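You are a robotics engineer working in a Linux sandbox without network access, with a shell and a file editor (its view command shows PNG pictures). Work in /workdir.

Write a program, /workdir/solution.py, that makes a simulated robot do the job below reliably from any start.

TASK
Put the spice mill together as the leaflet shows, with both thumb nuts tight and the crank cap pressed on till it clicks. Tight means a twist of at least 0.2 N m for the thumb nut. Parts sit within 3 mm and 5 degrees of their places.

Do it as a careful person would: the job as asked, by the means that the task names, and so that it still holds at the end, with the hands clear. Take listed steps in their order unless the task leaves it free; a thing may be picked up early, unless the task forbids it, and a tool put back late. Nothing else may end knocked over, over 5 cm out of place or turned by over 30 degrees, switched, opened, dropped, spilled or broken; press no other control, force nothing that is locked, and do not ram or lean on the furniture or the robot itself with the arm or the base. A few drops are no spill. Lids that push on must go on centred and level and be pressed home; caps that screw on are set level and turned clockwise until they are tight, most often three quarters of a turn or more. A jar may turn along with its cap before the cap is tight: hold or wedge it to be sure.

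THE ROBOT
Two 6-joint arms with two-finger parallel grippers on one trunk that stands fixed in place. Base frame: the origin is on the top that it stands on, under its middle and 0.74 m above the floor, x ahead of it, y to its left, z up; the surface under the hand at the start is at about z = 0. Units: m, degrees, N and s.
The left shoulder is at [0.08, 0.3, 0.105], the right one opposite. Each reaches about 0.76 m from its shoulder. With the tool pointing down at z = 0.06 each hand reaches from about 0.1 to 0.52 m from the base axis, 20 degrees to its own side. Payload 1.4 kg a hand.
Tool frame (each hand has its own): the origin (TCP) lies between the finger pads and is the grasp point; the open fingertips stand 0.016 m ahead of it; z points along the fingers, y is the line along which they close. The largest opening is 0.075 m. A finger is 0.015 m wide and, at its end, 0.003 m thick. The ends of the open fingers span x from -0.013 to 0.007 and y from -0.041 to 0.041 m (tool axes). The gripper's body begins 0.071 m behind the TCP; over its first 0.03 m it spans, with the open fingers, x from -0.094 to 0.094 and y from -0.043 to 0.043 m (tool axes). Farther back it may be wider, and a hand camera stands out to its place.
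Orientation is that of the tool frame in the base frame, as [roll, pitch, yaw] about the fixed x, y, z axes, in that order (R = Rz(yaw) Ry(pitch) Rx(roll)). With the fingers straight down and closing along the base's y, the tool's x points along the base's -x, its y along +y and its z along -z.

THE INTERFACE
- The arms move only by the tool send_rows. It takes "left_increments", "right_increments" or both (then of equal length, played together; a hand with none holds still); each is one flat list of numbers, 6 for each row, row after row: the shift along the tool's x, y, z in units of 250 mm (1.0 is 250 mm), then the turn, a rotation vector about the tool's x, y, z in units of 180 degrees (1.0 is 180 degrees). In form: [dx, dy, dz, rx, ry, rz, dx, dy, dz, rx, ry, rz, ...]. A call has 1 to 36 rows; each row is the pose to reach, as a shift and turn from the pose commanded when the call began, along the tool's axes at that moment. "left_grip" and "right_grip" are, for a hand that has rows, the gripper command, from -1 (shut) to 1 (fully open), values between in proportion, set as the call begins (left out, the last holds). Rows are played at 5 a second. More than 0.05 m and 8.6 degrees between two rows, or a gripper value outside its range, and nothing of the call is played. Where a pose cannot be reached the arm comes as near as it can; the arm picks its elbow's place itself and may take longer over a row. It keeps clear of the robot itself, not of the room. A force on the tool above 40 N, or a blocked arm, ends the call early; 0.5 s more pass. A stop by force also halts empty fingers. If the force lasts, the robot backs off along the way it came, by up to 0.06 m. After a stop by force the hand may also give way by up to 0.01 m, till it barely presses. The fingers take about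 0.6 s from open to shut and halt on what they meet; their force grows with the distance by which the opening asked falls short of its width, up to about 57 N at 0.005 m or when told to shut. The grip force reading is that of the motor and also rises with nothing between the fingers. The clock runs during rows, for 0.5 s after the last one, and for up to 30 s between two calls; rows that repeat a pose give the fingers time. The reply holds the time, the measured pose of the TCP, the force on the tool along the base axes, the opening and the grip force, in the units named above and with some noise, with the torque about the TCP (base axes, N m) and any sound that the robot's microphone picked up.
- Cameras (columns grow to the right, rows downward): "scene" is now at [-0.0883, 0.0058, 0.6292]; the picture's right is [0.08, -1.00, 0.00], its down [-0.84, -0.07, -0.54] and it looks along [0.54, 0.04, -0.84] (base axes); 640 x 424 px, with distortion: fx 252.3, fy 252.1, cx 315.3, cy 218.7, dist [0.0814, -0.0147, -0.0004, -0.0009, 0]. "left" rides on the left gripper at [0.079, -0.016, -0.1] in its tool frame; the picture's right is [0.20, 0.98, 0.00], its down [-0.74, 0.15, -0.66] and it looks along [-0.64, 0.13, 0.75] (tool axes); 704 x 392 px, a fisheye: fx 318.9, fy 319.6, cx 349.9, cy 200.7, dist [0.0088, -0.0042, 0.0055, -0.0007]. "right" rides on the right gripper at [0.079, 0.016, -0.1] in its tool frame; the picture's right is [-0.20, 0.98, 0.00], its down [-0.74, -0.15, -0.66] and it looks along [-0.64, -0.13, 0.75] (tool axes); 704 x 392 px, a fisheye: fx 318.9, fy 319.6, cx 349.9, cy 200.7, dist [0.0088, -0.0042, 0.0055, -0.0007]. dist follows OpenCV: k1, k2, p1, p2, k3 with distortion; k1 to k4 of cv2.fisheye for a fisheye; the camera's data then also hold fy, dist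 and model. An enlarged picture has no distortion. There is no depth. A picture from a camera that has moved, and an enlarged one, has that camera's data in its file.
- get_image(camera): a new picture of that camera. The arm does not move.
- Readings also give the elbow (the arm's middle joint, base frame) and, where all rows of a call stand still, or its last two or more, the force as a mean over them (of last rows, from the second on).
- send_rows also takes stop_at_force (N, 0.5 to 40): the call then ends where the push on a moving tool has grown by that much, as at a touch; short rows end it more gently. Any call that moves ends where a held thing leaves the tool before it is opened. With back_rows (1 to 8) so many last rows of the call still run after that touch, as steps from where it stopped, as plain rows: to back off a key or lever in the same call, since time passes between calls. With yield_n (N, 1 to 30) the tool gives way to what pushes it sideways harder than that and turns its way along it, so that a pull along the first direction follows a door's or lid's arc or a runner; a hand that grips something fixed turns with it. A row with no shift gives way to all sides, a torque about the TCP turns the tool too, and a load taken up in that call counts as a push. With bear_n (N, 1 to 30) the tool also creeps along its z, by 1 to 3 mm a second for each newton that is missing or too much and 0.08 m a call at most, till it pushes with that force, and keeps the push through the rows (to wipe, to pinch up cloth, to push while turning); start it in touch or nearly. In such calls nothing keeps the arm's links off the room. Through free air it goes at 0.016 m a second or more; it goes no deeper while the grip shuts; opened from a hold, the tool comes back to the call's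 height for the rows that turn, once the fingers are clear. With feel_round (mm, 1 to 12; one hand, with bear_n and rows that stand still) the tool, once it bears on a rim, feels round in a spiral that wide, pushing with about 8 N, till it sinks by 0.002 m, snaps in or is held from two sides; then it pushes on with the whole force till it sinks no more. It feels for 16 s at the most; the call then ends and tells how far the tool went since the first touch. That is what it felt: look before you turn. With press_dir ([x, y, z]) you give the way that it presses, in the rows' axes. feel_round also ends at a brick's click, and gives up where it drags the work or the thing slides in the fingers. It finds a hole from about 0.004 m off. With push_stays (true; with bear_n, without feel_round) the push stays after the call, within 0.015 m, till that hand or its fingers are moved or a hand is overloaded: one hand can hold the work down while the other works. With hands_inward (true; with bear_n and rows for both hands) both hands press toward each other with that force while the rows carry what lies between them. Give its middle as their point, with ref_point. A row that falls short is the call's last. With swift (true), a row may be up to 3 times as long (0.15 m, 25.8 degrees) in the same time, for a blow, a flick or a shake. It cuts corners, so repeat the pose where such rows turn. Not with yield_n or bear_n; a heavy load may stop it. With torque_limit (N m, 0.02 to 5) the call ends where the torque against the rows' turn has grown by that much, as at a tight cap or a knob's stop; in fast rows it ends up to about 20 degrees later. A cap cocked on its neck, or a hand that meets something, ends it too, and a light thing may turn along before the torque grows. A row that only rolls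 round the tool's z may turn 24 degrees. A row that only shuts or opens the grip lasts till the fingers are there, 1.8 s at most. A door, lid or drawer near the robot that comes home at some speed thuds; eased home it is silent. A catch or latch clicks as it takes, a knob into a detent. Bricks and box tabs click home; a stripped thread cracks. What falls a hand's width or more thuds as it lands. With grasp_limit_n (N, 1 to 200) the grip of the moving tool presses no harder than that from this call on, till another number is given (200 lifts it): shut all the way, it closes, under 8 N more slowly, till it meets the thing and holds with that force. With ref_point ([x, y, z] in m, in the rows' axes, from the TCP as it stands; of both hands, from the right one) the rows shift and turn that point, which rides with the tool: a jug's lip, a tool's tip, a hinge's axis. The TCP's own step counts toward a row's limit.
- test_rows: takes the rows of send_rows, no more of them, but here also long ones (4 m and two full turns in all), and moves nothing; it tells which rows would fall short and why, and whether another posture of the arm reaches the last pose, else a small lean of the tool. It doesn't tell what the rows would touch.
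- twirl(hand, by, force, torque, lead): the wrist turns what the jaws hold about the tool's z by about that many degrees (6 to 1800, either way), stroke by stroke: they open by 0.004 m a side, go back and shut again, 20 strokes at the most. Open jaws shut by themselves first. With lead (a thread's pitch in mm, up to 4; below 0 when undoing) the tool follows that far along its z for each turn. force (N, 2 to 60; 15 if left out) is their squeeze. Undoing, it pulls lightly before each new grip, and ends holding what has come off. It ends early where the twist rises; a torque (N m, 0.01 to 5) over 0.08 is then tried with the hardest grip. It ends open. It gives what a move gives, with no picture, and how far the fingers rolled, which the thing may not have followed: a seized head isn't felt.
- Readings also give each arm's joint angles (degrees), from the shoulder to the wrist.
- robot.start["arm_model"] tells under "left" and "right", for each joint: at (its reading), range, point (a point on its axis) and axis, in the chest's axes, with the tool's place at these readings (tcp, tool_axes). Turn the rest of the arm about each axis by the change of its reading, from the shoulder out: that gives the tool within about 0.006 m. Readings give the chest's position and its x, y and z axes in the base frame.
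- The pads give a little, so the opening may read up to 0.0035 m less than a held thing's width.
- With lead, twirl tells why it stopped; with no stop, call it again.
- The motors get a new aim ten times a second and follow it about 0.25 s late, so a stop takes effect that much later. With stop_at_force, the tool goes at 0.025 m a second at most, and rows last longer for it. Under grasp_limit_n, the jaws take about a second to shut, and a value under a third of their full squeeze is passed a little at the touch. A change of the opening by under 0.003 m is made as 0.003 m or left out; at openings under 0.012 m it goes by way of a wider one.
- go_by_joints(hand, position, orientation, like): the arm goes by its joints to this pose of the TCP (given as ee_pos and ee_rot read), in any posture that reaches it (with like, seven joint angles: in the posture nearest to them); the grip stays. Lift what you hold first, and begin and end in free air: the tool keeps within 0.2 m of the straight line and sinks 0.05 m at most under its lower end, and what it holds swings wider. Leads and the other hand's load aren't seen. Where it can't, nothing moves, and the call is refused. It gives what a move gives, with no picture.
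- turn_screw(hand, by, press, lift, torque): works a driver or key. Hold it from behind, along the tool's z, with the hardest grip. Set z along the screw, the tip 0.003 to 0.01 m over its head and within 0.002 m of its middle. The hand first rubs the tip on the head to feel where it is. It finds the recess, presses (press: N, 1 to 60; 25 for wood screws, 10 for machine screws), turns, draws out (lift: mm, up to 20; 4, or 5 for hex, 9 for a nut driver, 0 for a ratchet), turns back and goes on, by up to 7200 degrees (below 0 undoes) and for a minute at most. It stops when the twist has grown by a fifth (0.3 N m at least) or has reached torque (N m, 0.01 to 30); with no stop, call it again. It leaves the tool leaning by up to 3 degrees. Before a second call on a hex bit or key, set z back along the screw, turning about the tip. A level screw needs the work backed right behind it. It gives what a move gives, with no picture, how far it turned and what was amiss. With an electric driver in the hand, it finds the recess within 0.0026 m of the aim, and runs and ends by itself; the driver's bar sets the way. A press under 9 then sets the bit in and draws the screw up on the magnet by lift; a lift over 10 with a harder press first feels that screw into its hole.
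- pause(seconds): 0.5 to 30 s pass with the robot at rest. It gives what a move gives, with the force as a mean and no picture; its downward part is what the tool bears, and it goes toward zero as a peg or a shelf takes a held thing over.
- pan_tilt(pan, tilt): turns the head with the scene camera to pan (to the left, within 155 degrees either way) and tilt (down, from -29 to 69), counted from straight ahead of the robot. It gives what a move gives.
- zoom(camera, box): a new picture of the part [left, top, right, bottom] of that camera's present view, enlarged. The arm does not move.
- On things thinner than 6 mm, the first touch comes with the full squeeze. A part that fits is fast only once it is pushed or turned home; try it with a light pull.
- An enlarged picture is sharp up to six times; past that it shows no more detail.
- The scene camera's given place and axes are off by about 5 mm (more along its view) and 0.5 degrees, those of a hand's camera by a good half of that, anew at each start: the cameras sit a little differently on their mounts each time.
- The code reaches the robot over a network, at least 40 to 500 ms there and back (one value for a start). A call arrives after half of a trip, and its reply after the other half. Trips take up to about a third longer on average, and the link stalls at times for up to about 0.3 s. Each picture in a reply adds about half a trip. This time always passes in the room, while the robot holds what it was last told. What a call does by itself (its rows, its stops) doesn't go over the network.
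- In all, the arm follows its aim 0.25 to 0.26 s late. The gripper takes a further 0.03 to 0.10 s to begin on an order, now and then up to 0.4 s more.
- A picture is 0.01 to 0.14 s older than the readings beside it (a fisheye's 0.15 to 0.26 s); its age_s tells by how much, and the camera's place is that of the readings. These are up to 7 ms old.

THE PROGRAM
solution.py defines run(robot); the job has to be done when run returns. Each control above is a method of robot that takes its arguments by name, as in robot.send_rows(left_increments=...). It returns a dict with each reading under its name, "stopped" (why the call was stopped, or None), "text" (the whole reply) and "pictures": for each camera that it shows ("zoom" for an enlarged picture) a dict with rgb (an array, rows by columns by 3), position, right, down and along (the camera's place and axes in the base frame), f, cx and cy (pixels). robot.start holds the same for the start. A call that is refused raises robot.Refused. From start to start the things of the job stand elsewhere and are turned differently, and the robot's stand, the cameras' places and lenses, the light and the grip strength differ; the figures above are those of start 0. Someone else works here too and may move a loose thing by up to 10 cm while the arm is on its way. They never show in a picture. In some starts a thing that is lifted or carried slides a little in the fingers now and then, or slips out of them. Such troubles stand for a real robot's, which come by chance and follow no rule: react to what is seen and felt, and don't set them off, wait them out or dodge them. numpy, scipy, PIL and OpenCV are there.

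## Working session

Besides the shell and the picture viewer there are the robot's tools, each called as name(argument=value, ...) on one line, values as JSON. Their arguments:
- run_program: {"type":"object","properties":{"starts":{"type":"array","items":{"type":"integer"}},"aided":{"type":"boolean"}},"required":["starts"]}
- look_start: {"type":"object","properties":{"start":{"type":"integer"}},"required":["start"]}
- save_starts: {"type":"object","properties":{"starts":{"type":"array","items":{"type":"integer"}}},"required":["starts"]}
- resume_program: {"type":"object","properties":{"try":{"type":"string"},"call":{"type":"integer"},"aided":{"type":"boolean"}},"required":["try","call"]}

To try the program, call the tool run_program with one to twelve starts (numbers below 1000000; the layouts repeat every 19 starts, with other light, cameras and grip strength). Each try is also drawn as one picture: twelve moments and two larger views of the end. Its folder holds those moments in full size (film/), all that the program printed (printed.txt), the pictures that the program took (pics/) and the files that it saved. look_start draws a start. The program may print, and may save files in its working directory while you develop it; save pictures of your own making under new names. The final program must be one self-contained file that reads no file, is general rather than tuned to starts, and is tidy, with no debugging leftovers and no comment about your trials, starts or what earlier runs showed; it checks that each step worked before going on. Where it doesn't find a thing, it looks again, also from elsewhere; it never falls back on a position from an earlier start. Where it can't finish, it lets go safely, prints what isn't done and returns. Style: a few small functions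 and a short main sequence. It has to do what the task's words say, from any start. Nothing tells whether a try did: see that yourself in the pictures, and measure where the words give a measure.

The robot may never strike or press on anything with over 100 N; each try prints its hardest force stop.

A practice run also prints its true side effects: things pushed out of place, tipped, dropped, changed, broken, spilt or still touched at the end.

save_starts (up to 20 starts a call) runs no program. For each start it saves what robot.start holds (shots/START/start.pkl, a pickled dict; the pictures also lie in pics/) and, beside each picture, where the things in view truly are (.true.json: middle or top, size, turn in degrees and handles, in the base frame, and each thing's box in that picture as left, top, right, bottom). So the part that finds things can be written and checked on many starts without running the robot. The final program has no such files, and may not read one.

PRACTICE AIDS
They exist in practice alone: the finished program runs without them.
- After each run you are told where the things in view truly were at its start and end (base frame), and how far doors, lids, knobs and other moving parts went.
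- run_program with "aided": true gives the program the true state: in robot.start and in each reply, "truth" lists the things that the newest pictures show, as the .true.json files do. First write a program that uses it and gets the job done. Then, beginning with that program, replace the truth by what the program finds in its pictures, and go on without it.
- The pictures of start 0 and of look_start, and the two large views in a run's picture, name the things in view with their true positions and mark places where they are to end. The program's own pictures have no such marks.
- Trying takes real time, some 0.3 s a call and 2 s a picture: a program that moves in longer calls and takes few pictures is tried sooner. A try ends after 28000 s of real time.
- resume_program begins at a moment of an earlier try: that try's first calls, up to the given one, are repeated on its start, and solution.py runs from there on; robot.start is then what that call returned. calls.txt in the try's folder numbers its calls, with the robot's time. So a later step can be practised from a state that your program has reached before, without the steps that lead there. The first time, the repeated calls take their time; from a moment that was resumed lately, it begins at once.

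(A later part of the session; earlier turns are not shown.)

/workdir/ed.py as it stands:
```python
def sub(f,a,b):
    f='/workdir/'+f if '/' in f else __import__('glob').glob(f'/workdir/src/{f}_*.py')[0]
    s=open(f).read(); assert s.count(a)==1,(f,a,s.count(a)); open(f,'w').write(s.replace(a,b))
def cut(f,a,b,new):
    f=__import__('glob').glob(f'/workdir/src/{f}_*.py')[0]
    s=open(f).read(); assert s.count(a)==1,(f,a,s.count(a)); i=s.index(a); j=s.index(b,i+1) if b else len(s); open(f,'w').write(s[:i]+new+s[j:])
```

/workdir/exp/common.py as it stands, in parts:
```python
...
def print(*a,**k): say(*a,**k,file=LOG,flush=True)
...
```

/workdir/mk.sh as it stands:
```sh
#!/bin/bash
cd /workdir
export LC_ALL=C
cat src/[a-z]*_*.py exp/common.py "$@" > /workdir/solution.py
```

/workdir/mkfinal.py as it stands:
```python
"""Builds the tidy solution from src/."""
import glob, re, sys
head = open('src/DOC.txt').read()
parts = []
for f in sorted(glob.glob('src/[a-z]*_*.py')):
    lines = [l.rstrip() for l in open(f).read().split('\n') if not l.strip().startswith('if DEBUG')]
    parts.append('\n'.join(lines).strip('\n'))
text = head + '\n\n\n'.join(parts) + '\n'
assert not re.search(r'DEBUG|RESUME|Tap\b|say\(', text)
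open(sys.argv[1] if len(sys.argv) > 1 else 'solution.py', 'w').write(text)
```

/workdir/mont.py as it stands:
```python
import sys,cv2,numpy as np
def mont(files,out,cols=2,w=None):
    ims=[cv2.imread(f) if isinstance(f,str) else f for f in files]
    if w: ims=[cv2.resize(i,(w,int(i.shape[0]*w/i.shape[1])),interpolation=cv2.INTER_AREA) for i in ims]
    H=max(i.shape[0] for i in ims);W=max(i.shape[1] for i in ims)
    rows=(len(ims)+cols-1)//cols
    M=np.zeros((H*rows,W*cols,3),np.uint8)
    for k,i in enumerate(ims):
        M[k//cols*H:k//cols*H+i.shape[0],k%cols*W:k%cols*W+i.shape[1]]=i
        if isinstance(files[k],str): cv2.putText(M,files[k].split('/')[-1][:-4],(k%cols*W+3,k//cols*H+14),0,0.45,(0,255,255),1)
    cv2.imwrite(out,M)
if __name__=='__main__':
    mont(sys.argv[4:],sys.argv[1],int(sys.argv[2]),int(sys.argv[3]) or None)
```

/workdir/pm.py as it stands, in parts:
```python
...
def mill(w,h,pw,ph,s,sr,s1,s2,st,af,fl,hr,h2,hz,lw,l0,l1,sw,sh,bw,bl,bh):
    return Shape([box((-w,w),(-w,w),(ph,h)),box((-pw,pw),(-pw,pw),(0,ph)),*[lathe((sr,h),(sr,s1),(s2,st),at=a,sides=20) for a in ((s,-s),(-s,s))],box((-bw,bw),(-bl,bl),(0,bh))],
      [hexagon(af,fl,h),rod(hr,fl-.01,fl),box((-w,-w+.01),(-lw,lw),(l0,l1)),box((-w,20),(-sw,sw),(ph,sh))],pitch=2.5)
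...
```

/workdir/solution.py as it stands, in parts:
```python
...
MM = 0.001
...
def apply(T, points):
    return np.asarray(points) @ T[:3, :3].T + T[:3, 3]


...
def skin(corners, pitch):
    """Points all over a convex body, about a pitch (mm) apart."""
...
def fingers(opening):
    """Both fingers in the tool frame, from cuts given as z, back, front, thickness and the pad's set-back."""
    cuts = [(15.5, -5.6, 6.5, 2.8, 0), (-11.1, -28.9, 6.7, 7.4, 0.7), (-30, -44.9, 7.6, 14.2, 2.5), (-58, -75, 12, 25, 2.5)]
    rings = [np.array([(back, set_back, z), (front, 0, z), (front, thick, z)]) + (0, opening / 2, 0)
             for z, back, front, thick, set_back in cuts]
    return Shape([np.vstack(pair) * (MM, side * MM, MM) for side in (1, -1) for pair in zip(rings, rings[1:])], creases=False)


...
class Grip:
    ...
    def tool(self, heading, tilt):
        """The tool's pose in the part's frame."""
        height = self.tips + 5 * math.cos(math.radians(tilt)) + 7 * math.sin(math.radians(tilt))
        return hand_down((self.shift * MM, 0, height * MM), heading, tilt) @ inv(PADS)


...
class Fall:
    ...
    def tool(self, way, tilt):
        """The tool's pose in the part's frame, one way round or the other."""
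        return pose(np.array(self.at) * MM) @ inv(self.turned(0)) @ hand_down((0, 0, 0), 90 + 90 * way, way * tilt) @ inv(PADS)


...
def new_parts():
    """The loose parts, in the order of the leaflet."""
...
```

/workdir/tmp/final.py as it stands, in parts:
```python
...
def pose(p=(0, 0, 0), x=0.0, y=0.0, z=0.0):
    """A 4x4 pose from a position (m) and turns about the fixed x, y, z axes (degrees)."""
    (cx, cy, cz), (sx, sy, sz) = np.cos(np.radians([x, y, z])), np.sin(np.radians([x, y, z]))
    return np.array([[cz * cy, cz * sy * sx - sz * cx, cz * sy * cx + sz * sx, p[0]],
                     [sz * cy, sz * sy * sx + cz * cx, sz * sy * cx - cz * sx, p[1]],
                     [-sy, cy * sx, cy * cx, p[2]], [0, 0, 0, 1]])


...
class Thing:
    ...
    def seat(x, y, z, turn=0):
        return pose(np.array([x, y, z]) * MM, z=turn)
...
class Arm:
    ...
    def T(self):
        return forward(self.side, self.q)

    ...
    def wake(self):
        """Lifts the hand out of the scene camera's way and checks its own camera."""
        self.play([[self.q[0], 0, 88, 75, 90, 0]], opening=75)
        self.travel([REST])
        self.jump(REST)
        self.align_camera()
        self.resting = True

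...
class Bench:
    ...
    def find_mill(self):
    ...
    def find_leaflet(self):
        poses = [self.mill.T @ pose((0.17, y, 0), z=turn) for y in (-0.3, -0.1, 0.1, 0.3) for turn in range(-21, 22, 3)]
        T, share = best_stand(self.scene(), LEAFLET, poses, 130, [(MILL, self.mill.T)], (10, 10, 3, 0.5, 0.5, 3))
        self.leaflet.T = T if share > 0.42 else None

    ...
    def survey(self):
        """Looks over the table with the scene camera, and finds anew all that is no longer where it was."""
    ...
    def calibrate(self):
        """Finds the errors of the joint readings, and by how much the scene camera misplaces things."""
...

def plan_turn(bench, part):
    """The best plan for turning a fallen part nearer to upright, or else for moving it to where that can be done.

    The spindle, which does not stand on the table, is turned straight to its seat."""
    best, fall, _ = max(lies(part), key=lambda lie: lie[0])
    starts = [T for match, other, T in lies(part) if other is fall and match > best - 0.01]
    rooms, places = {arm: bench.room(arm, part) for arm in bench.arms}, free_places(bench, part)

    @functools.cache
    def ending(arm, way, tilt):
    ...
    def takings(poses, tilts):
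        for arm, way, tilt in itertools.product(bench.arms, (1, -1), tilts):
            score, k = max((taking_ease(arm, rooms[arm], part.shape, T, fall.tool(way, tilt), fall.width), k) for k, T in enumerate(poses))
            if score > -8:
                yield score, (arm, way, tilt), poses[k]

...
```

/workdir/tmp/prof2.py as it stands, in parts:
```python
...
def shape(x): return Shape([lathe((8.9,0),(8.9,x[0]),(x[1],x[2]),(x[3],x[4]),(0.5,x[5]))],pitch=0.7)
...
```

run_program(starts=[84,85,86,87,88,89,90,91,92,93,94,95], aided=false)

```text
start 84: the program ran to its end; ended at 1294 s after 739 calls; force stops 0; side effects: none; picture: runs/069_start84/film.png
truly, at the start (base frame, m): mill drawer middle [0.184, 0.11, 0.02], turned -54.0 degrees; ring burr middle [0.431, 0.322, 0.013], turned 168.0 degrees; burr spindle middle [0.298, 0.265, 0.063], turned -101.0 degrees; brass hopper middle [0.428, -0.26, 0.032], turned -120.0 degrees; mill crank middle [0.171, -0.165, 0.016], turned 54.0 degrees; thumb nut middle [0.314, -0.523, 0.009], turned 171.0 degrees; thumb nut middle [0.291, -0.266, 0.009], turned -116.0 degrees; crank cap middle [0.443, -0.088, 0.009], turned -58.0 degrees; spindle block middle [0.298, 0.265, 0.008], turned -101.0 degrees; leaflet middle [0.611, 0.21, 0.133], turned -88.0 degrees; wooden key middle [0.315, 0.711, 0.006], turned -87.0 degrees
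truly, at the end (base frame, m): mill drawer middle [0.29, -0.071, 0.029], turned -90.0 degrees; ring burr middle [0.325, -0.069, 0.073], turned 150.0 degrees; burr spindle middle [0.324, -0.07, 0.107], turned -148.0 degrees; brass hopper middle [0.324, -0.07, 0.106], turned -45.0 degrees; mill crank middle [0.326, -0.107, 0.157], turned -88.0 degrees; thumb nut middle [0.376, -0.121, 0.086], turned -148.0 degrees; thumb nut middle [0.274, -0.019, 0.086], turned 7.0 degrees; crank cap middle [0.324, -0.071, 0.163], turned 3.0 degrees; spindle block middle [0.297, 0.266, 0.008], turned -100.0 degrees
Mishap: the left arm was stopped (stopped in row 14 (left hand): the held thing left the tool; the commanded pose is now the measured one).
The mill is put together.

start 85: the program ran to its end; ended at 1374 s after 739 calls; force stops 0; side effects: none; picture: runs/069_start85/film.png
truly, at the start (base frame, m): mill drawer middle [0.146, 0.148, 0.02], turned 152.0 degrees; ring burr middle [0.25, 0.506, 0.013], turned -67.0 degrees; burr spindle middle [0.354, 0.456, 0.063], turned -109.0 degrees; brass hopper middle [0.391, -0.121, 0.032], turned 126.0 degrees; mill crank middle [0.12, -0.155, 0.016], turned -70.0 degrees; thumb nut middle [0.269, 0.043, 0.009], turned 103.0 degrees; thumb nut middle [0.467, 0.076, 0.009], turned 146.0 degrees; crank cap middle [0.328, 0.364, 0.009], turned 15.0 degrees; leaflet middle [0.573, 0.367, 0.133], turned -94.0 degrees; spindle block middle [0.354, 0.456, 0.008], turned -109.0 degrees
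truly, at the end (base frame, m): mill drawer middle [0.29, 0.179, 0.029], turned -90.0 degrees; ring burr middle [0.325, 0.18, 0.073], turned -90.0 degrees; burr spindle middle [0.325, 0.18, 0.107], turned -151.0 degrees; brass hopper middle [0.325, 0.181, 0.106], turned 135.0 degrees; mill crank middle [0.324, 0.144, 0.157], turned -91.0 degrees; thumb nut middle [0.274, 0.231, 0.086], turned -165.0 degrees; thumb nut middle [0.376, 0.129, 0.086], turned 176.0 degrees; crank cap middle [0.325, 0.18, 0.162], turned -61.0 degrees; leaflet middle [0.573, 0.367, 0.133], turned -94.0 degrees
The mill is put together.

start 86: the program ran to its end; ended at 1637 s after 922 calls; force stops 0; side effects: none; picture: runs/069_start86/film.png
truly, at the start (base frame, m): mill drawer middle [0.199, 0.334, 0.02], turned 164.0 degrees; ring burr middle [0.392, 0.195, 0.013], turned 88.0 degrees; burr spindle middle [0.222, 0.183, 0.063], turned -101.0 degrees; brass hopper middle [0.325, -0.164, 0.032], turned 97.0 degrees; mill crank middle [0.421, -0.029, 0.016], turned 20.0 degrees; thumb nut middle [0.04, -0.129, 0.009], turned 129.0 degrees; thumb nut middle [0.317, 0.153, 0.009], turned 171.0 degrees; crank cap middle [0.161, -0.024, 0.009], turned -63.0 degrees; leaflet middle [0.549, 0.296, 0.133], turned -86.0 degrees; spindle block middle [0.222, 0.183, 0.008], turned -101.0 degrees
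truly, at the end (base frame, m): mill drawer middle [0.24, 0.03, 0.029], turned -90.0 degrees; ring burr middle [0.275, 0.03, 0.073], turned 30.0 degrees; burr spindle middle [0.275, 0.029, 0.107], turned -150.0 degrees; brass hopper middle [0.275, 0.03, 0.106], turned 135.0 degrees; mill crank middle [0.275, -0.007, 0.157], turned -90.0 degrees; thumb nut middle [0.224, 0.081, 0.086], turned 103.0 degrees; thumb nut middle [0.326, -0.021, 0.086], turned 127.0 degrees; crank cap middle [0.275, 0.029, 0.162], turned 14.0 degrees; leaflet middle [0.549, 0.296, 0.133], turned -86.0 degrees; spindle block middle [0.222, 0.183, 0.008], turned -101.0 degrees
Mishap: the drawer is not where it was.
The mill is put together.

start 87: the program ran to its end; ended at 1671 s after 967 calls; force stops 0; side effects: none; picture: runs/069_start87/film.png
truly, at the start (base frame, m): mill drawer middle [0.288, 0.325, 0.02], turned -160.0 degrees; ring burr middle [0.386, 0.376, 0.013], turned -60.0 degrees; burr spindle middle [0.323, 0.166, 0.063], turned -74.0 degrees; brass hopper middle [0.34, -0.263, 0.032], turned -87.0 degrees; mill crank middle [0.453, -0.108, 0.016], turned 116.0 degrees; thumb nut middle [0.145, -0.227, 0.009], turned -128.0 degrees; thumb nut middle [0.172, 0.004, 0.009], turned -141.0 degrees; crank cap middle [0.272, -0.162, 0.009], turned 39.0 degrees; leaflet middle [0.548, 0.289, 0.133], turned -94.0 degrees; spindle block middle [0.323, 0.166, 0.008], turned -74.0 degrees
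truly, at the end (base frame, m): mill drawer middle [0.29, -0.021, 0.029], turned -90.0 degrees; ring burr middle [0.325, -0.02, 0.073], turned -89.0 degrees; burr spindle middle [0.324, -0.02, 0.107], turned -90.0 degrees; brass hopper middle [0.324, -0.02, 0.106], turned -45.0 degrees; mill crank middle [0.324, -0.057, 0.157], turned -90.0 degrees; thumb nut middle [0.376, -0.071, 0.086], turned 129.0 degrees; thumb nut middle [0.274, 0.031, 0.086], turned -164.0 degrees; crank cap middle [0.324, -0.021, 0.162], turned 54.0 degrees; leaflet middle [0.548, 0.289, 0.133], turned -94.0 degrees; spindle block middle [0.323, 0.166, 0.008], turned -74.0 degrees
The mill is put together.

start 88: the program ran to its end; ended at 1699 s after 944 calls; force stops 0; side effects: none; picture: runs/069_start88/film.png
truly, at the start (base frame, m): mill drawer middle [0.2, 0.208, 0.02], turned -77.0 degrees; ring burr middle [0.391, 0.167, 0.013], turned 148.0 degrees; burr spindle middle [0.416, 0.271, 0.063], turned -96.0 degrees; brass hopper middle [0.562, -0.129, 0.032], turned -56.0 degrees; mill crank middle [0.272, -0.254, 0.016], turned 52.0 degrees; thumb nut middle [0.183, -0.07, 0.009], turned -55.0 degrees; thumb nut middle [0.451, -0.155, 0.009], turned -180.0 degrees; crank cap middle [0.341, -0.152, 0.009], turned 99.0 degrees; spindle block middle [0.416, 0.271, 0.008], turned -96.0 degrees; leaflet middle [0.586, 0.295, 0.133], turned -93.0 degrees
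truly, at the end (base frame, m): mill drawer middle [0.29, -0.02, 0.029], turned -90.0 degrees; ring burr middle [0.324, -0.02, 0.073], turned 90.0 degrees; burr spindle middle [0.325, -0.02, 0.107], turned -149.0 degrees; brass hopper middle [0.325, -0.02, 0.106], turned -45.0 degrees; mill crank middle [0.325, -0.057, 0.157], turned -89.0 degrees; thumb nut middle [0.274, 0.031, 0.086], turned 21.0 degrees; thumb nut middle [0.376, -0.071, 0.086], turned 68.0 degrees; crank cap middle [0.325, -0.021, 0.163], turned 63.0 degrees; spindle block middle [0.415, 0.272, 0.008], turned -96.0 degrees
The mill is put together.

start 89: the program ran to its end; ended at 1592 s after 896 calls; force stops 0; side effects: none; picture: runs/069_start89/film.png
truly, at the start (base frame, m): mill drawer middle [0.21, 0.156, 0.02], turned 157.0 degrees; ring burr middle [0.314, 0.148, 0.013], turned -114.0 degrees; burr spindle middle [0.426, 0.208, 0.063], turned -59.0 degrees; brass hopper middle [0.516, -0.315, 0.032], turned -117.0 degrees; mill crank middle [0.338, -0.304, 0.016], turned 160.0 degrees; thumb nut middle [0.129, -0.044, 0.009], turned 159.0 degrees; thumb nut middle [0.389, -0.232, 0.009], turned 159.0 degrees; crank cap middle [0.354, 0.222, 0.009], turned 44.0 degrees; spindle block middle [0.426, 0.208, 0.008], turned -59.0 degrees; leaflet middle [0.617, 0.177, 0.133], turned -92.0 degrees
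truly, at the end (base frame, m): mill drawer middle [0.29, -0.021, 0.029], turned -90.0 degrees; ring burr middle [0.325, -0.02, 0.073], turned -150.0 degrees; burr spindle middle [0.324, -0.02, 0.107], turned -89.0 degrees; brass hopper middle [0.324, -0.02, 0.106], turned -45.0 degrees; mill crank middle [0.325, -0.057, 0.157], turned -89.0 degrees; thumb nut middle [0.274, 0.031, 0.086], turned 175.0 degrees; thumb nut middle [0.376, -0.071, 0.086], turned 44.0 degrees; crank cap middle [0.324, -0.02, 0.163], turned 10.0 degrees; spindle block middle [0.424, 0.208, 0.008], turned -59.0 degrees
The mill is put together.

start 90: the program ran to its end; ended at 1438 s after 838 calls; force stops 0; side effects: none; picture: runs/069_start90/film.png
truly, at the start (base frame, m): mill drawer middle [0.126, -0.058, 0.02], turned -30.0 degrees; ring burr middle [0.24, 0.163, 0.013], turned 7.0 degrees; burr spindle middle [0.38, 0.096, 0.063], turned -124.0 degrees; brass hopper middle [0.495, -0.263, 0.032], turned -109.0 degrees; mill crank middle [0.26, -0.382, 0.016], turned 83.0 degrees; thumb nut middle [0.464, -0.113, 0.009], turned 151.0 degrees; thumb nut middle [0.314, -0.471, 0.009], turned 89.0 degrees; crank cap middle [0.291, 0.179, 0.009], turned -86.0 degrees; spindle block middle [0.38, 0.096, 0.008], turned -124.0 degrees; leaflet middle [0.605, 0.186, 0.133], turned -91.0 degrees; wooden key middle [0.315, 0.711, 0.006], turned -87.0 degrees
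truly, at the end (base frame, m): mill drawer middle [0.29, -0.07, 0.029], turned -90.0 degrees; ring burr middle [0.325, -0.07, 0.073], turned -30.0 degrees; burr spindle middle [0.324, -0.07, 0.107], turned -149.0 degrees; brass hopper middle [0.324, -0.07, 0.106], turned -45.0 degrees; mill crank middle [0.325, -0.107, 0.157], turned -89.0 degrees; thumb nut middle [0.274, -0.019, 0.086], turned -46.0 degrees; thumb nut middle [0.376, -0.121, 0.086], turned 4.0 degrees; crank cap middle [0.324, -0.071, 0.162], turned -90.0 degrees
The mill is put together.

start 91: the program ran to its end; ended at 1206 s after 746 calls; force stops 0; side effects: none; picture: runs/069_start91/film.png
truly, at the start (base frame, m): mill drawer middle [0.173, 0.141, 0.02], turned 9.0 degrees; ring burr middle [0.173, -0.045, 0.013], turned 109.0 degrees; burr spindle middle [0.304, 0.264, 0.063], turned -118.0 degrees; brass hopper middle [0.504, -0.332, 0.032], turned -55.0 degrees; mill crank middle [0.288, -0.394, 0.016], turned -95.0 degrees; thumb nut middle [0.441, -0.153, 0.009], turned 111.0 degrees; thumb nut middle [0.322, 0.083, 0.009], turned 169.0 degrees; crank cap middle [0.227, 0.04, 0.009], turned 77.0 degrees; spindle block middle [0.304, 0.264, 0.008], turned -118.0 degrees; leaflet middle [0.602, 0.211, 0.133], turned -94.0 degrees; wooden key middle [0.315, 0.711, 0.006], turned -87.0 degrees
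truly, at the end (base frame, m): mill drawer middle [0.29, -0.071, 0.029], turned -90.0 degrees; ring burr middle [0.325, -0.07, 0.073], turned 90.0 degrees; burr spindle middle [0.324, -0.07, 0.107], turned -151.0 degrees; brass hopper middle [0.324, -0.07, 0.106], turned -45.0 degrees; mill crank middle [0.324, -0.107, 0.157], turned -91.0 degrees; thumb nut middle [0.274, -0.019, 0.086], turned -134.0 degrees; thumb nut middle [0.376, -0.121, 0.086], turned -4.0 degrees; crank cap middle [0.324, -0.07, 0.162], turned 75.0 degrees; spindle block middle [0.302, 0.265, 0.008], turned -118.0 degrees; leaflet middle [0.602, 0.211, 0.133], turned -94.0 degrees
The mill is put together.

start 92: the program ran to its end; ended at 1432 s after 822 calls; force stops 0; side effects: none; picture: runs/069_start92/film.png
truly, at the start (base frame, m): mill drawer middle [0.256, 0.276, 0.02], turned 70.0 degrees; ring burr middle [0.171, -0.093, 0.013], turned 98.0 degrees; burr spindle middle [0.408, 0.189, 0.063], turned -101.0 degrees; brass hopper middle [0.434, -0.046, 0.032], turned -94.0 degrees; mill crank middle [0.261, -0.184, 0.016], turned 168.0 degrees; thumb nut middle [0.181, -0.399, 0.009], turned 149.0 degrees; thumb nut middle [0.266, -0.365, 0.009], turned -100.0 degrees; crank cap middle [0.415, -0.266, 0.009], turned -17.0 degrees; spindle block middle [0.408, 0.189, 0.008], turned -101.0 degrees; leaflet middle [0.607, 0.207, 0.133], turned -96.0 degrees; wooden key middle [0.315, 0.711, 0.006], turned -87.0 degrees
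truly, at the end (base frame, m): mill drawer middle [0.29, -0.07, 0.029], turned -90.0 degrees; ring burr middle [0.324, -0.07, 0.073], turned 90.0 degrees; burr spindle middle [0.324, -0.07, 0.107], turned -150.0 degrees; brass hopper middle [0.324, -0.07, 0.106], turned -45.0 degrees; mill crank middle [0.324, -0.107, 0.157], turned -90.0 degrees; thumb nut middle [0.274, -0.019, 0.086], turned -95.0 degrees; thumb nut middle [0.376, -0.121, 0.086], turned -128.0 degrees; crank cap middle [0.324, -0.071, 0.162], turned 30.0 degrees; spindle block middle [0.404, 0.191, 0.008], turned -101.0 degrees
The mill is put together.

start 93: the program ran to its end; ended at 1534 s after 818 calls; force stops 0; side effects: none; picture: runs/069_start93/film.png
truly, at the start (base frame, m): mill drawer middle [0.213, 0.361, 0.02], turned -49.0 degrees; ring burr middle [0.162, 0.498, 0.013], turned -9.0 degrees; burr spindle middle [0.373, 0.367, 0.063], turned -98.0 degrees; brass hopper middle [0.188, -0.06, 0.032], turned 159.0 degrees; mill crank middle [0.153, 0.105, 0.016], turned -40.0 degrees; thumb nut middle [0.196, 0.183, 0.009], turned 143.0 degrees; thumb nut middle [0.532, 0.195, 0.009], turned -154.0 degrees; crank cap middle [0.437, 0.157, 0.009], turned -8.0 degrees; spindle block middle [0.373, 0.367, 0.008], turned -98.0 degrees; leaflet middle [0.58, 0.464, 0.133], turned -84.0 degrees
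truly, at the end (base frame, m): mill drawer middle [0.29, 0.179, 0.029], turned -90.0 degrees; ring burr middle [0.325, 0.18, 0.073], turned -90.0 degrees; burr spindle middle [0.324, 0.18, 0.107], turned -149.0 degrees; brass hopper middle [0.324, 0.18, 0.106], turned 135.0 degrees; mill crank middle [0.325, 0.143, 0.157], turned -89.0 degrees; thumb nut middle [0.274, 0.231, 0.086], turned 46.0 degrees; thumb nut middle [0.376, 0.129, 0.086], turned 178.0 degrees; crank cap middle [0.324, 0.18, 0.162], turned 71.0 degrees; spindle block middle [0.372, 0.367, 0.008], turned -98.0 degrees
Mishap: the left arm was stopped (stopped in row 6 (left hand): the held thing left the tool; the commanded pose is now the measured one).
The mill is put together.

start 94: the program ran to its end; ended at 1020 s after 479 calls; force stops 1, the hardest at 40 N; side effects: none; picture: runs/069_start94/film.png
truly, at the start (base frame, m): mill drawer middle [0.26, 0.234, 0.02], turned -92.0 degrees; ring burr middle [0.471, 0.164, 0.013], turned -175.0 degrees; burr spindle middle [0.472, 0.269, 0.063], turned -123.0 degrees; brass hopper middle [0.436, -0.17, 0.032], turned -156.0 degrees; mill crank middle [0.224, -0.214, 0.016], turned -151.0 degrees; thumb nut middle [0.188, -0.103, 0.009], turned 175.0 degrees; thumb nut middle [0.334, -0.296, 0.009], turned -64.0 degrees; crank cap middle [0.292, 0.116, 0.009], turned -115.0 degrees; spindle block middle [0.472, 0.269, 0.008], turned -123.0 degrees; leaflet middle [0.629, 0.18, 0.133], turned -90.0 degrees
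truly, at the end (base frame, m): mill drawer middle [0.29, -0.021, 0.029], turned -90.0 degrees; ring burr middle [0.325, -0.019, 0.073], turned 150.0 degrees; burr spindle middle [0.325, -0.019, 0.107], turned -163.0 degrees; brass hopper middle [0.494, -0.063, 0.032], turned -90.0 degrees; mill crank middle [0.224, -0.214, 0.016], turned -151.0 degrees; thumb nut middle [0.188, -0.103, 0.009], turned 175.0 degrees; thumb nut middle [0.334, -0.296, 0.009], turned -64.0 degrees; crank cap middle [0.292, 0.116, 0.009], turned -115.0 degrees
Mishap: the right arm was stopped (stopped in row 8 (right hand): the held thing left the tool; the commanded pose is now the measured one).
Mishap: the fingers do not get round the hopper.
Mishap: the fingers do not get round the hopper.
Mishap: the fingers do not get round the hopper.
Mishap: the right arm was stopped (stopped in row 1 (right hand): the force on the tool passed its limit at 40 N (the readings are from after the stop); the commanded pose is now the measured one).
Mishap: the hopper is not to be found.
Mishap: the hopper is not to be found.
Mishap: the hopper is not to be found.
Mishap: the hopper is not to be found.
Not done: fit the hopper, fit the thumb nut, fit the thumb nut, fit the crank, fit the crank cap, point the crank.

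start 95: the program ran to its end; ended at 1241 s after 703 calls; force stops 0; side effects: none; picture: runs/069_start95/film.png
truly, at the start (base frame, m): mill drawer middle [0.131, 0.158, 0.02], turned -140.0 degrees; ring burr middle [0.183, 0.41, 0.013], turned 13.0 degrees; burr spindle middle [0.38, 0.508, 0.063], turned -83.0 degrees; brass hopper middle [0.539, -0.054, 0.032], turned 16.0 degrees; mill crank middle [0.138, 0.031, 0.016], turned -44.0 degrees; thumb nut middle [0.251, 0.034, 0.009], turned -29.0 degrees; thumb nut middle [0.133, -0.16, 0.009], turned -130.0 degrees; crank cap middle [0.415, 0.32, 0.009], turned -14.0 degrees; leaflet middle [0.581, 0.453, 0.133], turned -103.0 degrees; spindle block middle [0.38, 0.508, 0.008], turned -83.0 degrees
truly, at the end (base frame, m): mill drawer middle [0.29, 0.179, 0.029], turned -90.0 degrees; ring burr middle [0.325, 0.18, 0.073], turned 30.0 degrees; burr spindle middle [0.324, 0.18, 0.107], turned -150.0 degrees; brass hopper middle [0.325, 0.18, 0.106], turned -46.0 degrees; mill crank middle [0.324, 0.143, 0.157], turned -90.0 degrees; thumb nut middle [0.376, 0.129, 0.086], turned -166.0 degrees; thumb nut middle [0.274, 0.231, 0.086], turned -101.0 degrees; crank cap middle [0.324, 0.179, 0.162], turned -59.0 degrees
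The mill is put together.
```

View /workdir/runs/069_start94/film.png

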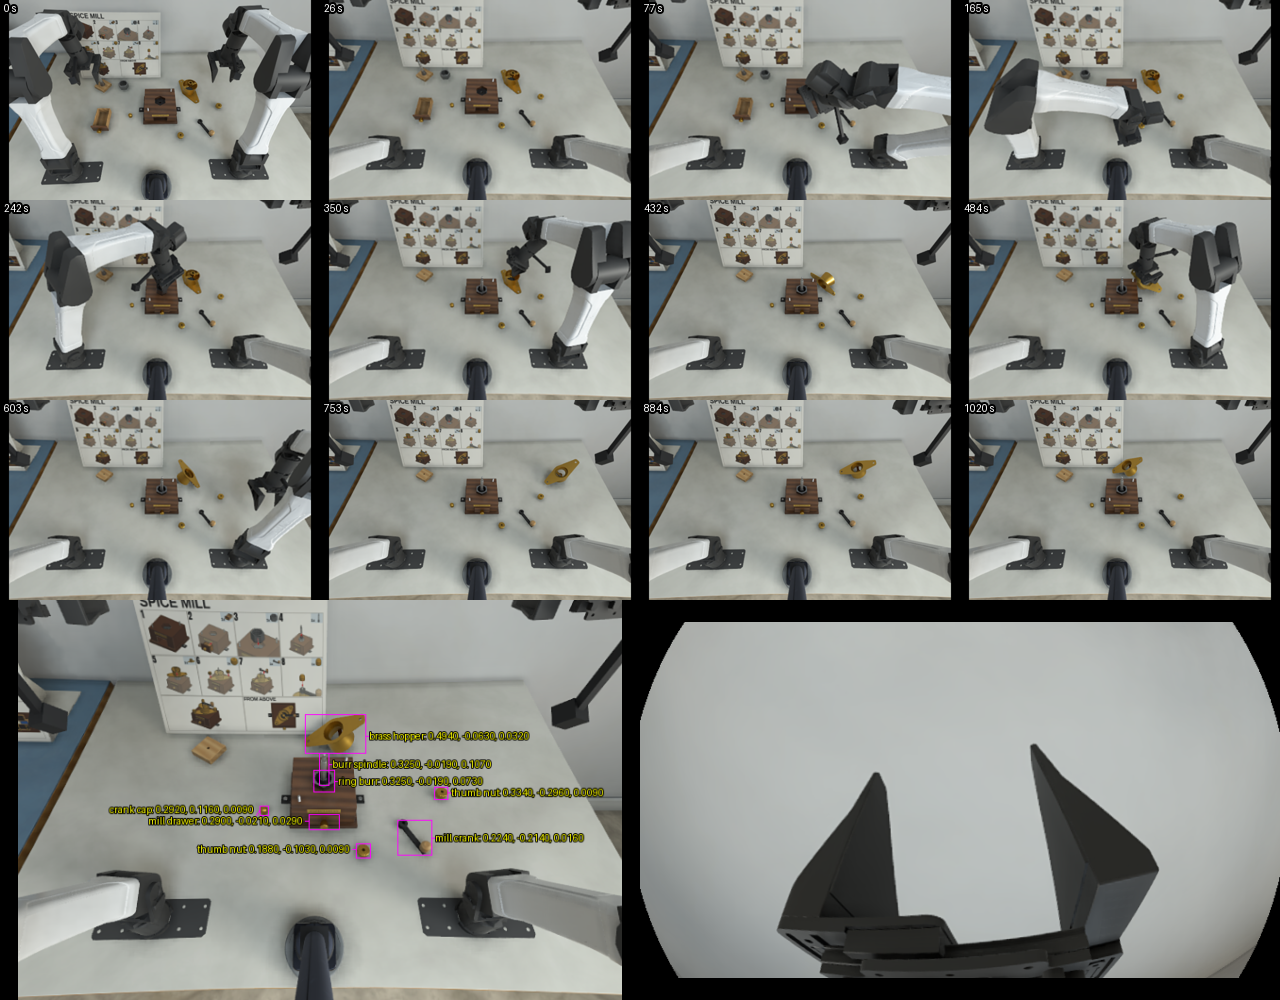

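```bash
cd /workdir; ls runs/069_start94/pics | grep -v json | wc -l; awk '{printf "%s:%s:%s ", $1, int($2), substr($4,1,1)}' runs/069_start94/calls.txt | cut -c1-9000 | tr ' ' '\n' | sed -n 215,420p | tr '\n' ' '; ls runs/069_start94/pics | grep -v json | sed -n 60,140p | tr '\n' ' '
```

```text
215
215:364:s 216:365:g 217:365:g 218:365:g 219:365:z 220:374:s 221:374:z 222:382:s 223:382:z 224:385:s 225:385:z 226:387:s 227:389:s 228:392:s 229:393:s 230:395:s 231:397:s 232:398:g 233:403:s 234:403:g 235:403:g 236:411:s 237:411:z 238:414:s 239:414:z 240:416:s 241:418:s 242:421:s 243:422:s 244:423:s 245:425:s 246:426:g 247:431:s 248:432:g 249:432:g 250:437:s 251:437:z 252:441:s 253:441:z 254:443:s 255:445:s 256:448:s 257:449:s 258:451:s 259:451:s 260:453:s 261:454:g 262:458:s 263:459:g 264:459:g 265:459:g 266:460:z 267:467:z 268:467:z 269:472:s 270:472:g 271:472:z 272:479:z 273:484:z 274:484:z 275:484:z 276:491:s 277:491:g 278:491:z 279:500:z 280:501:z 281:506:s 282:506:g 283:506:z 284:513:s 285:513:g 286:514:z 287:521:z 288:526:s 289:526:g 290:526:z 291:533:z 292:533:z 293:538:s 294:542:s 295:542:g 296:547:s 297:552:s 298:552:g 299:552:z 300:562:s 301:566:s 302:566:g 303:567:z 304:572:s 305:572:g 306:575:s 307:579:s 308:579:g 309:579:z 310:590:s 311:594:s 312:594:g 313:594:z 314:599:s 315:603:s 316:603:g 317:603:z 318:610:s 319:611:g 320:615:s 321:616:g 322:616:g 323:616:g 324:616:z 325:625:z 326:630:s 327:630:g 328:630:z 329:634:z 330:634:z 331:638:s 332:638:g 333:638:z 334:650:s 335:650:g 336:656:s 337:656:g 338:656:z 339:656:z 340:656:z 341:657:z 342:661:s 343:666:s 344:666:g 345:671:s 346:676:s 347:676:g 348:676:z 349:676:z 350:681:s 351:685:s 352:685:g 353:686:z 354:695:s 355:700:s 356:700:z 357:710:s 358:713:s 359:713:g 360:717:s 361:720:s 362:721:g 363:721:z 364:724:z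 365:733:s 366:736:s 367:736:g 368:737:z 369:741:s 370:745:s 371:745:g 372:745:z 373:747:s 374:748:g 375:752:s 376:753:g 377:753:g 378:753:g 379:753:z 380:765:s 381:765:z 382:772:s 383:772:g 384:772:z 385:778:z 386:778:z 387:781:s 388:781:g 389:781:z 390:781:z 391:781:z 392:782:z 393:786:s 394:790:s 395:791:g 396:796:s 397:800:s 398:801:g 399:801:z 400:810:s 401:814:s 402:814:g 403:814:z 404:825:s 405:825:g 406:828:s 407:832:s 408:832:g 409:832:z 410:841:s 411:841:z 412:849:s 413:853:s 414:853:g 415:853:z 416:858:s 417:862:s 418:862:g 419:862:z 420:872:s 179_zoom.png 181_scene.png 183_zoom.png 185_zoom.png 191_zoom.png 193_zoom.png 194_zoom.png 198_zoom.png 206_zoom.png 207_zoom.png 214_zoom.png 222_zoom.png 228_zoom.png 229_zoom.png 232_scene.png 234_zoom.png 236_zoom.png 245_zoom.png 253_scene.png 254_scene.png 255_zoom.png 257_zoom.png 259_zoom.png 262_zoom.png 272_scene.png 274_zoom.png 276_zoom.png 287_scene.png 289_zoom.png 291_zoom.png 303_scene.png 304_scene.png 305_zoom.png 306_zoom.png 307_zoom.png 309_right.png 310_zoom.png 311_zoom.png 312_zoom.png 314_zoom.png 315_zoom.png 317_right.png 318_zoom.png 319_zoom.png 320_zoom.png 322_right.png 323_zoom.png 326_right.png 327_zoom.png 328_zoom.png 330_right.png 331_zoom.png 332_zoom.png 333_zoom.png 337_left.png 340_right.png 341_zoom.png 344_left.png 345_zoom.png 348_left.png 351_right.png 352_zoom.png 355_left.png 356_zoom.png 360_right.png 361_zoom.png 366_scene.png 367_scene.png 368_zoom.png 369_zoom.png 371_right.png 372_zoom.png 373_zoom.png 374_zoom.png 376_right.png 377_zoom.png 380_right.png 382_right.png 383_zoom.png 384_zoom.png 385_zoom.png 
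```

```bash
cd /workdir; rm -f tmp/a.png; P=runs/069_start94/pics; ls $P | grep -v json | sed -n 140,215p | tr '\n' ' '; python3 mont.py tmp/a.png 4 320 $P/{254_scene,255_zoom,257_zoom,259_zoom,262_zoom,274_zoom,276_zoom,289_zoom,291_zoom,305_zoom,306_zoom,310_zoom,311_zoom,368_zoom,369_zoom,372_zoom}.png
```

```text
385_zoom.png 386_zoom.png 389_left.png 392_right.png 393_zoom.png 394_zoom.png 398_left.png 399_zoom.png 402_zoom.png 405_left.png 408_right.png 409_zoom.png 410_zoom.png 414_left.png 415_zoom.png 418_right.png 419_zoom.png 424_scene.png 425_scene.png 426_zoom.png 428_zoom.png 430_right.png 431_zoom.png 432_zoom.png 433_zoom.png 435_right.png 436_zoom.png 437_zoom.png 438_zoom.png 439_zoom.png 442_left.png 446_right.png 447_zoom.png 450_left.png 451_zoom.png 453_left.png 456_right.png 457_zoom.png 460_zoom.png 463_left.png 464_zoom.png 467_right.png 468_zoom.png 470_zoom.png 475_scene.png 476_scene.png 477_zoom.png 478_zoom.png 480_right.png 481_zoom.png 482_zoom.png 483_zoom.png 485_right.png 486_zoom.png 487_zoom.png 489_right.png 490_zoom.png 492_right.png 493_zoom.png 494_zoom.png 495_zoom.png 496_zoom.png 500_left.png 503_right.png 506_left.png 508_left.png 509_zoom.png 512_zoom.png 514_right.png 515_zoom.png 516_zoom.png 520_left.png 521_zoom.png 522_zoom.png 525_right.png 526_zoom.png 
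```

View /workdir/tmp/a.png

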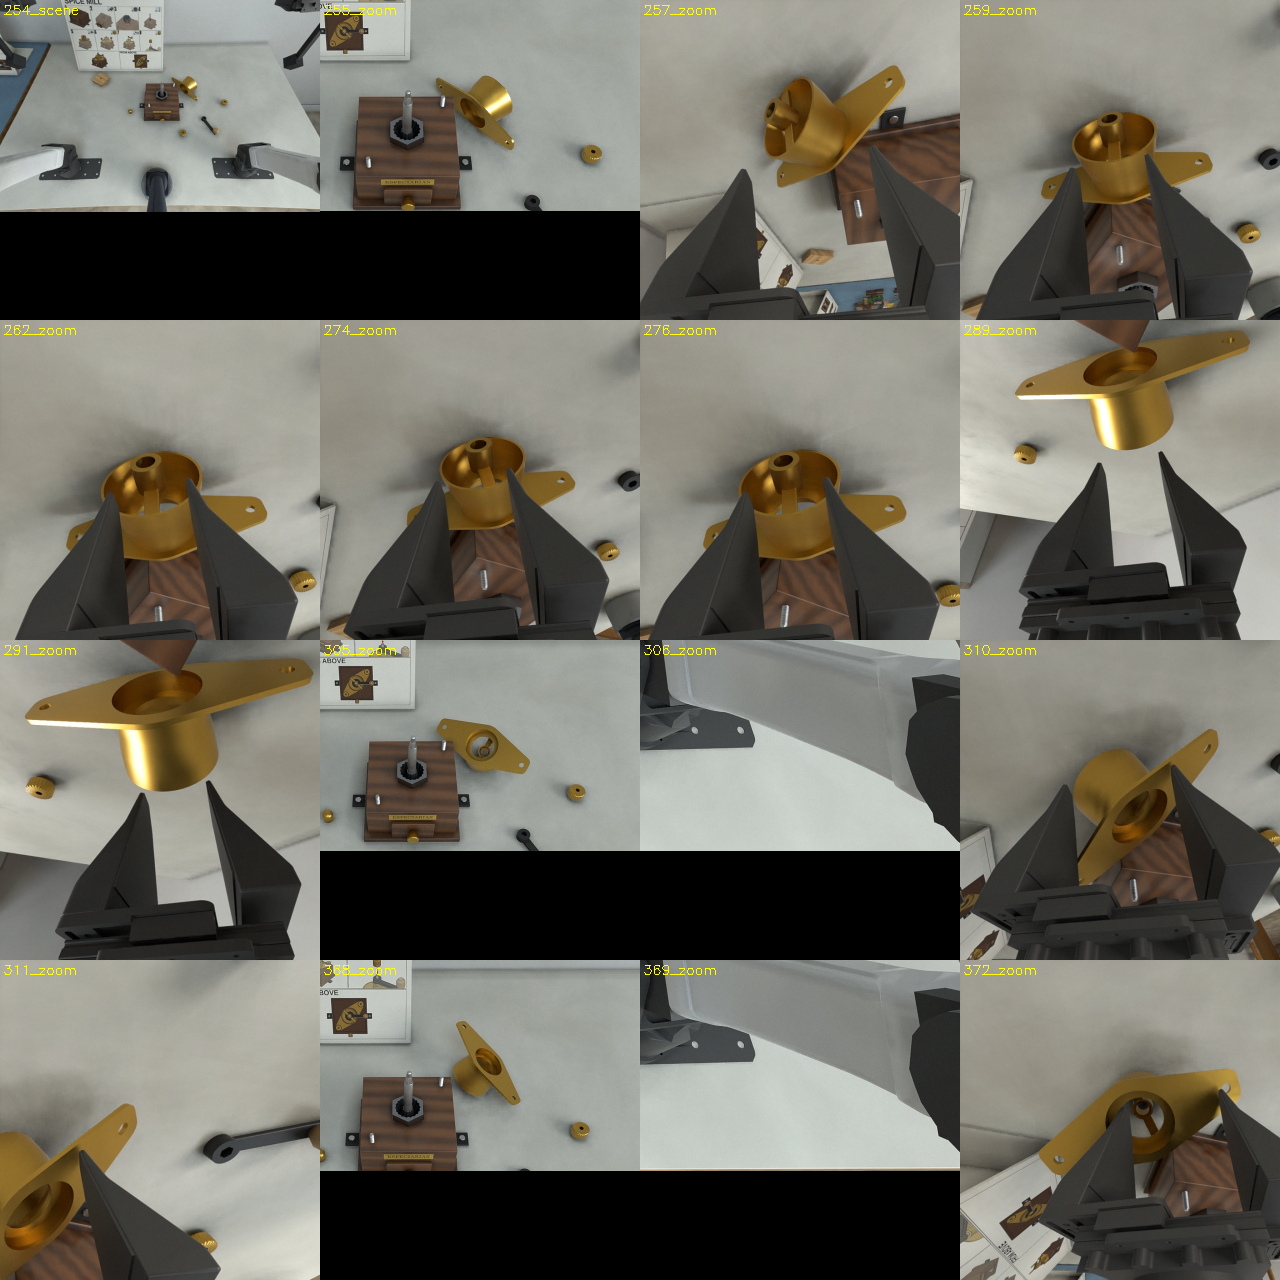

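```bash
cd /workdir; cat > tmp/selfc.py <<'EOF'
import sys; sys.path.insert(0,'/workdir')
from solution import *
@functools.cache
def fine(o): return np.vstack([skin(c,2) for c in fingers(o).pieces])
def depth(shape,tool,width):
    pts=apply(tool,np.vstack([fine(int(width)+m) for m in (4,20)]))
    return min((pts@p[:,:3].T+p[:,3]).max(1).min() for p in shape.bodies)/MM
seen=set()
for part in new_parts():
    if part.name in seen: continue
    seen.add(part.name)
    for fall in part.falls:
        for way in (1,-1):
            print(f'{part.name:10s}{str(fall.down):20s} ang {fall.angle:4.0f} way {way:2d}',' '.join(f'{t}:{depth(part.shape,fall.tool(way,t),fall.width):.0f}' for t in (-40,-20,-10,0,10,20,30,36,42,54)))
EOF
python3 tmp/selfc.py; sed -n 205,214p runs/069_start94/calls.txt
```

```text
drawer    (1, 0, 0)            ang   90 way  1 -40:2 -20:2 -10:2 0:2 10:2 20:2 30:2 36:2 42:2 54:2
drawer    (1, 0, 0)            ang   90 way -1 -40:2 -20:2 -10:2 0:2 10:2 20:2 30:2 36:2 42:2 54:2
drawer    (0.07, 0, 1)         ang   86 way  1 -40:2 -20:2 -10:2 0:2 10:2 20:2 30:2 36:2 42:2 54:2
drawer    (0.07, 0, 1)         ang   86 way -1 -40:2 -20:2 -10:2 0:2 10:2 20:2 30:2 36:2 42:2 54:2
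drawer    (0.045, 1, 0)        ang   87 way  1 -40:2 -20:2 -10:2 0:2 10:2 20:2 30:2 36:2 42:2 54:2
drawer    (0.045, 1, 0)        ang   87 way -1 -40:2 -20:2 -10:2 0:2 10:2 20:2 30:2 36:2 42:2 54:2
drawer    (0.045, -1, 0)       ang   87 way  1 -40:2 -20:2 -10:2 0:2 10:2 20:2 30:2 36:2 42:2 54:2
drawer    (0.045, -1, 0)       ang   87 way -1 -40:2 -20:2 -10:2 0:2 10:2 20:2 30:2 36:2 42:2 54:2
ring burr (0, 1, 0)            ang   90 way  1 -40:1 -20:1 -10:1 0:2 10:1 20:1 30:1 36:1 42:1 54:1
ring burr (0, 1, 0)            ang   90 way -1 -40:1 -20:1 -10:1 0:2 10:1 20:1 30:1 36:1 42:2 54:1
ring burr (0, 0, 1)            ang   90 way  1 -40:1 -20:1 -10:1 0:1 10:2 20:1 30:2 36:1 42:2 54:1
ring burr (0, 0, 1)            ang   90 way -1 -40:1 -20:1 -10:2 0:1 10:1 20:1 30:1 36:1 42:1 54:1
spindle   (1, 0, 0.078)        ang   94 way  1 -40:-1 -20:2 -10:2 0:2 10:2 20:2 30:2 36:2 42:2 54:2
spindle   (1, 0, 0.078)        ang   94 way -1 -40:2 -20:2 -10:2 0:2 10:2 20:2 30:2 36:2 42:2 54:2
hopper    (0, 1, -0.115)       ang   83 way  1 -40:-19 -20:-15 -10:-12 0:-9 10:-7 20:-3 30:1 36:2 42:2 54:2
hopper    (0, 1, -0.115)       ang   83 way -1 -40:-11 -20:-4 -10:-0 0:2 10:1 20:1 30:1 36:1 42:1 54:2
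hopper    (0.17, 1, -0.115)    ang   84 way  1 -40:-19 -20:-15 -10:-12 0:-9 10:-7 20:-3 30:1 36:2 42:2 54:2
hopper    (0.17, 1, -0.115)    ang   84 way -1 -40:-11 -20:-5 -10:-0 0:2 10:1 20:1 30:1 36:1 42:1 54:2
hopper    (-0.17, 1, -0.115)   ang   84 way  1 -40:-19 -20:-15 -10:-12 0:-9 10:-7 20:-3 30:1 36:2 42:2 54:2
hopper    (-0.17, 1, -0.115)   ang   84 way -1 -40:-11 -20:-5 -10:-0 0:2 10:1 20:1 30:1 36:1 42:1 54:2
thumb nut (1, 0, 0)            ang   90 way  1 -40:2 -20:2 -10:2 0:2 10:2 20:2 30:2 36:2 42:2 54:2
thumb nut (1, 0, 0)            ang   90 way -1 -40:2 -20:2 -10:2 0:2 10:2 20:2 30:2 36:2 42:2 54:2
thumb nut (0, 0, 1)            ang   90 way  1 -40:2 -20:2 -10:2 0:2 10:2 20:2 30:2 36:2 42:2 54:2
thumb nut (0, 0, 1)            ang   90 way -1 -40:2 -20:2 -10:2 0:2 10:2 20:2 30:2 36:2 42:2 54:2
thumb nut (0.73, 0, -0.68)     ang   47 way  1 -40:2 -20:2 -10:2 0:2 10:2 20:2 30:2 36:2 42:2 54:2
thumb nut (0.73, 0, -0.68)     ang   47 way -1 -40:2 -20:2 -10:2 0:2 10:2 20:2 30:2 36:2 42:2 54:2
crank     (0, 1, 0)            ang   90 way  1 -40:-2 -20:-2 -10:0 0:2 10:2 20:2 30:2 36:2 42:2 54:2
crank     (0, 1, 0)            ang   90 way -1 -40:1 -20:2 -10:2 0:2 10:2 20:2 30:2 36:2 42:2 54:2
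crank     (0.05, 1, -0.3)      ang   73 way  1 -40:-2 -20:1 -10:2 0:2 10:2 20:2 30:2 36:2 42:2 54:2
crank     (0.05, 1, -0.3)      ang   73 way -1 -40:2 -20:2 -10:2 0:2 10:2 20:2 30:2 36:2 42:2 54:2
crank     (0, -1, 0)           ang   90 way  1 -40:-2 -20:-2 -10:0 0:2 10:2 20:2 30:2 36:2 42:2 54:2
crank     (0, -1, 0)           ang   90 way -1 -40:1 -20:2 -10:2 0:2 10:2 20:2 30:2 36:2 42:2 54:2
crank     (0.05, -1, -0.3)     ang   73 way  1 -40:-2 -20:1 -10:2 0:2 10:2 20:2 30:2 36:2 42:2 54:2
crank     (0.05, -1, -0.3)     ang   73 way -1 -40:2 -20:2 -10:2 0:2 10:2 20:2 30:2 36:2 42:2 54:2
crank cap (1, 0, 0)            ang   90 way  1 -40:2 -20:2 -10:2 0:2 10:2 20:2 30:2 36:2 42:2 54:2
crank cap (1, 0, 0)            ang   90 way -1 -40:2 -20:2 -10:2 0:2 10:2 20:2 30:2 36:2 42:2 54:2
crank cap (0, 0, 1)            ang   90 way  1 -40:2 -20:2 -10:2 0:2 10:2 20:2 30:2 36:2 42:2 54:2
crank cap (0, 0, 1)            ang   90 way -1 -40:2 -20:2 -10:2 0:2 10:2 20:2 30:2 36:2 42:2 54:2
205 347.3 s send_rows
206 348.5 s send_rows
207 349.6 s send_rows
208 352.0 s send_rows
209 352.1 s zoom
210 356.4 s send_rows
211 357.4 s send_rows
212 358.6 s send_rows
213 360.7 s send_rows
214 361.5 s go_by_joints
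```

```bash
cd /workdir; python3 - <<'EOF'
from ed import *
sub('j','''def plan_turn(bench, part):
''','''@functools.cache
def gets_round(shape, fall, way, tilt):
    """Whether the fingers can shut on a fallen part without meeting the rest of it."""
    pieces = [corners for more in (4, 20) for corners in fingers(fall.width + more).pieces]
    points = apply(fall.tool(way, tilt), np.vstack([skin(corners, 4) for corners in pieces]))
    return all((points @ planes[:, :3].T + planes[:, 3]).max(1).min() > -MM / 2 for planes in shape.bodies)


def plan_turn(bench, part):
''')
sub('j','''            if score > -8:
                yield''','''            if score > -8 and gets_round(part.shape, fall, way, tilt):
                yield''')
EOF
cat > exp/mid.py <<'EOF'

NFIT=3
def get_ready(bench):
    for arm in bench.arms: arm.wake()
    bench.find_mill()
    for p in bench.parts[:NFIT]:
        p.T=bench.mill.T@p.seat@(pose((0.0483,0,0)) if p is bench.drawer else np.eye(4)); p.fitted=True
    bench.parts[NFIT].lost_at=np.array([0.42,-0.13,0])
    bench.find_leaflet(); bench.survey(); bench.calibrate()
real_install=install
def install(bench,part,fit):
    if part.fitted: return
    real_install(bench,part,fit)
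    raise SystemExit
EOF
python3 mkfinal.py tmp/final.py; cd tmp; python3 - <<'EOF'
from final import *
import time
for part in new_parts():
    for fall in part.falls[:1]:
        t=time.time(); print(part.name,[(w,t) for w in (1,-1) for t in range(-40,55,10) if not gets_round(part.shape,fall,w,t)],round((time.time()-t)/20,2))
EOF
cd ..; ./mk.sh exp/mid.py; grep -n "def run" -A14 src/k_steps.py
```

```text
drawer [] 0.06
ring burr [] 0.08
spindle [(1, -40)] 0.09
hopper [(1, -40), (1, -30), (1, -20), (1, -10), (1, 0), (1, 10), (1, 20), (-1, -40), (-1, -30), (-1, -20)] 0.08
thumb nut [] 0.07
thumb nut [] 0.09
crank [(1, -40), (1, -30), (1, -20)] 0.08
crank cap [] 0.1
290:def run(robot):
291-    if DEBUG: robot = Tap(robot)
292-    bench = Bench(robot)
293-    fits = (fit_drawer, fit_ring, fit_spindle, fit_hopper, fit_nut, fit_nut, fit_crank, fit_cap)
294-    steps = [("find the mill", get_ready), *[(f"fit the {part.name}", install, part, fit) for part, fit in zip(bench.parts, fits)],
295-             ("point the crank", point_crank)]
296-    if DEBUG and RESUME: steps = steps[1 + sum(part.fitted for part in bench.parts):]
297-    while steps and persist(bench, *steps[0][1:]):
298-        steps.pop(0)
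299-    persist(bench, withdraw)
300-    print("Not done: " + ", ".join(step[0] for step in steps) + "." if steps else "The mill is put together.")
301-    if DEBUG: say([step[0] for step in steps]); show_truth(bench, *NAME)
```

```bash
cd /workdir; sed -n 214,220p runs/069_start94/calls.txt; cat >> exp/mid.py <<'EOF'
real_run=run
def run(robot):
    class R:
        Refused=robot.Refused
        def __getattr__(s,k): return getattr(robot,k)
    r=R(); st=dict(robot.pause(seconds=0.5)); st['pictures']={n:robot.get_image(camera=n)['pictures'][n] for n in('left','right')}
    r.start=st
    real_run(r)
EOF
./mk.sh exp/mid.py
```

```text
214 361.5 s go_by_joints
215 364.4 s send_rows
216 365.2 s go_by_joints
217 365.3 s get_image
218 365.6 s get_image
219 365.8 s zoom
220 374.9 s send_rows
```

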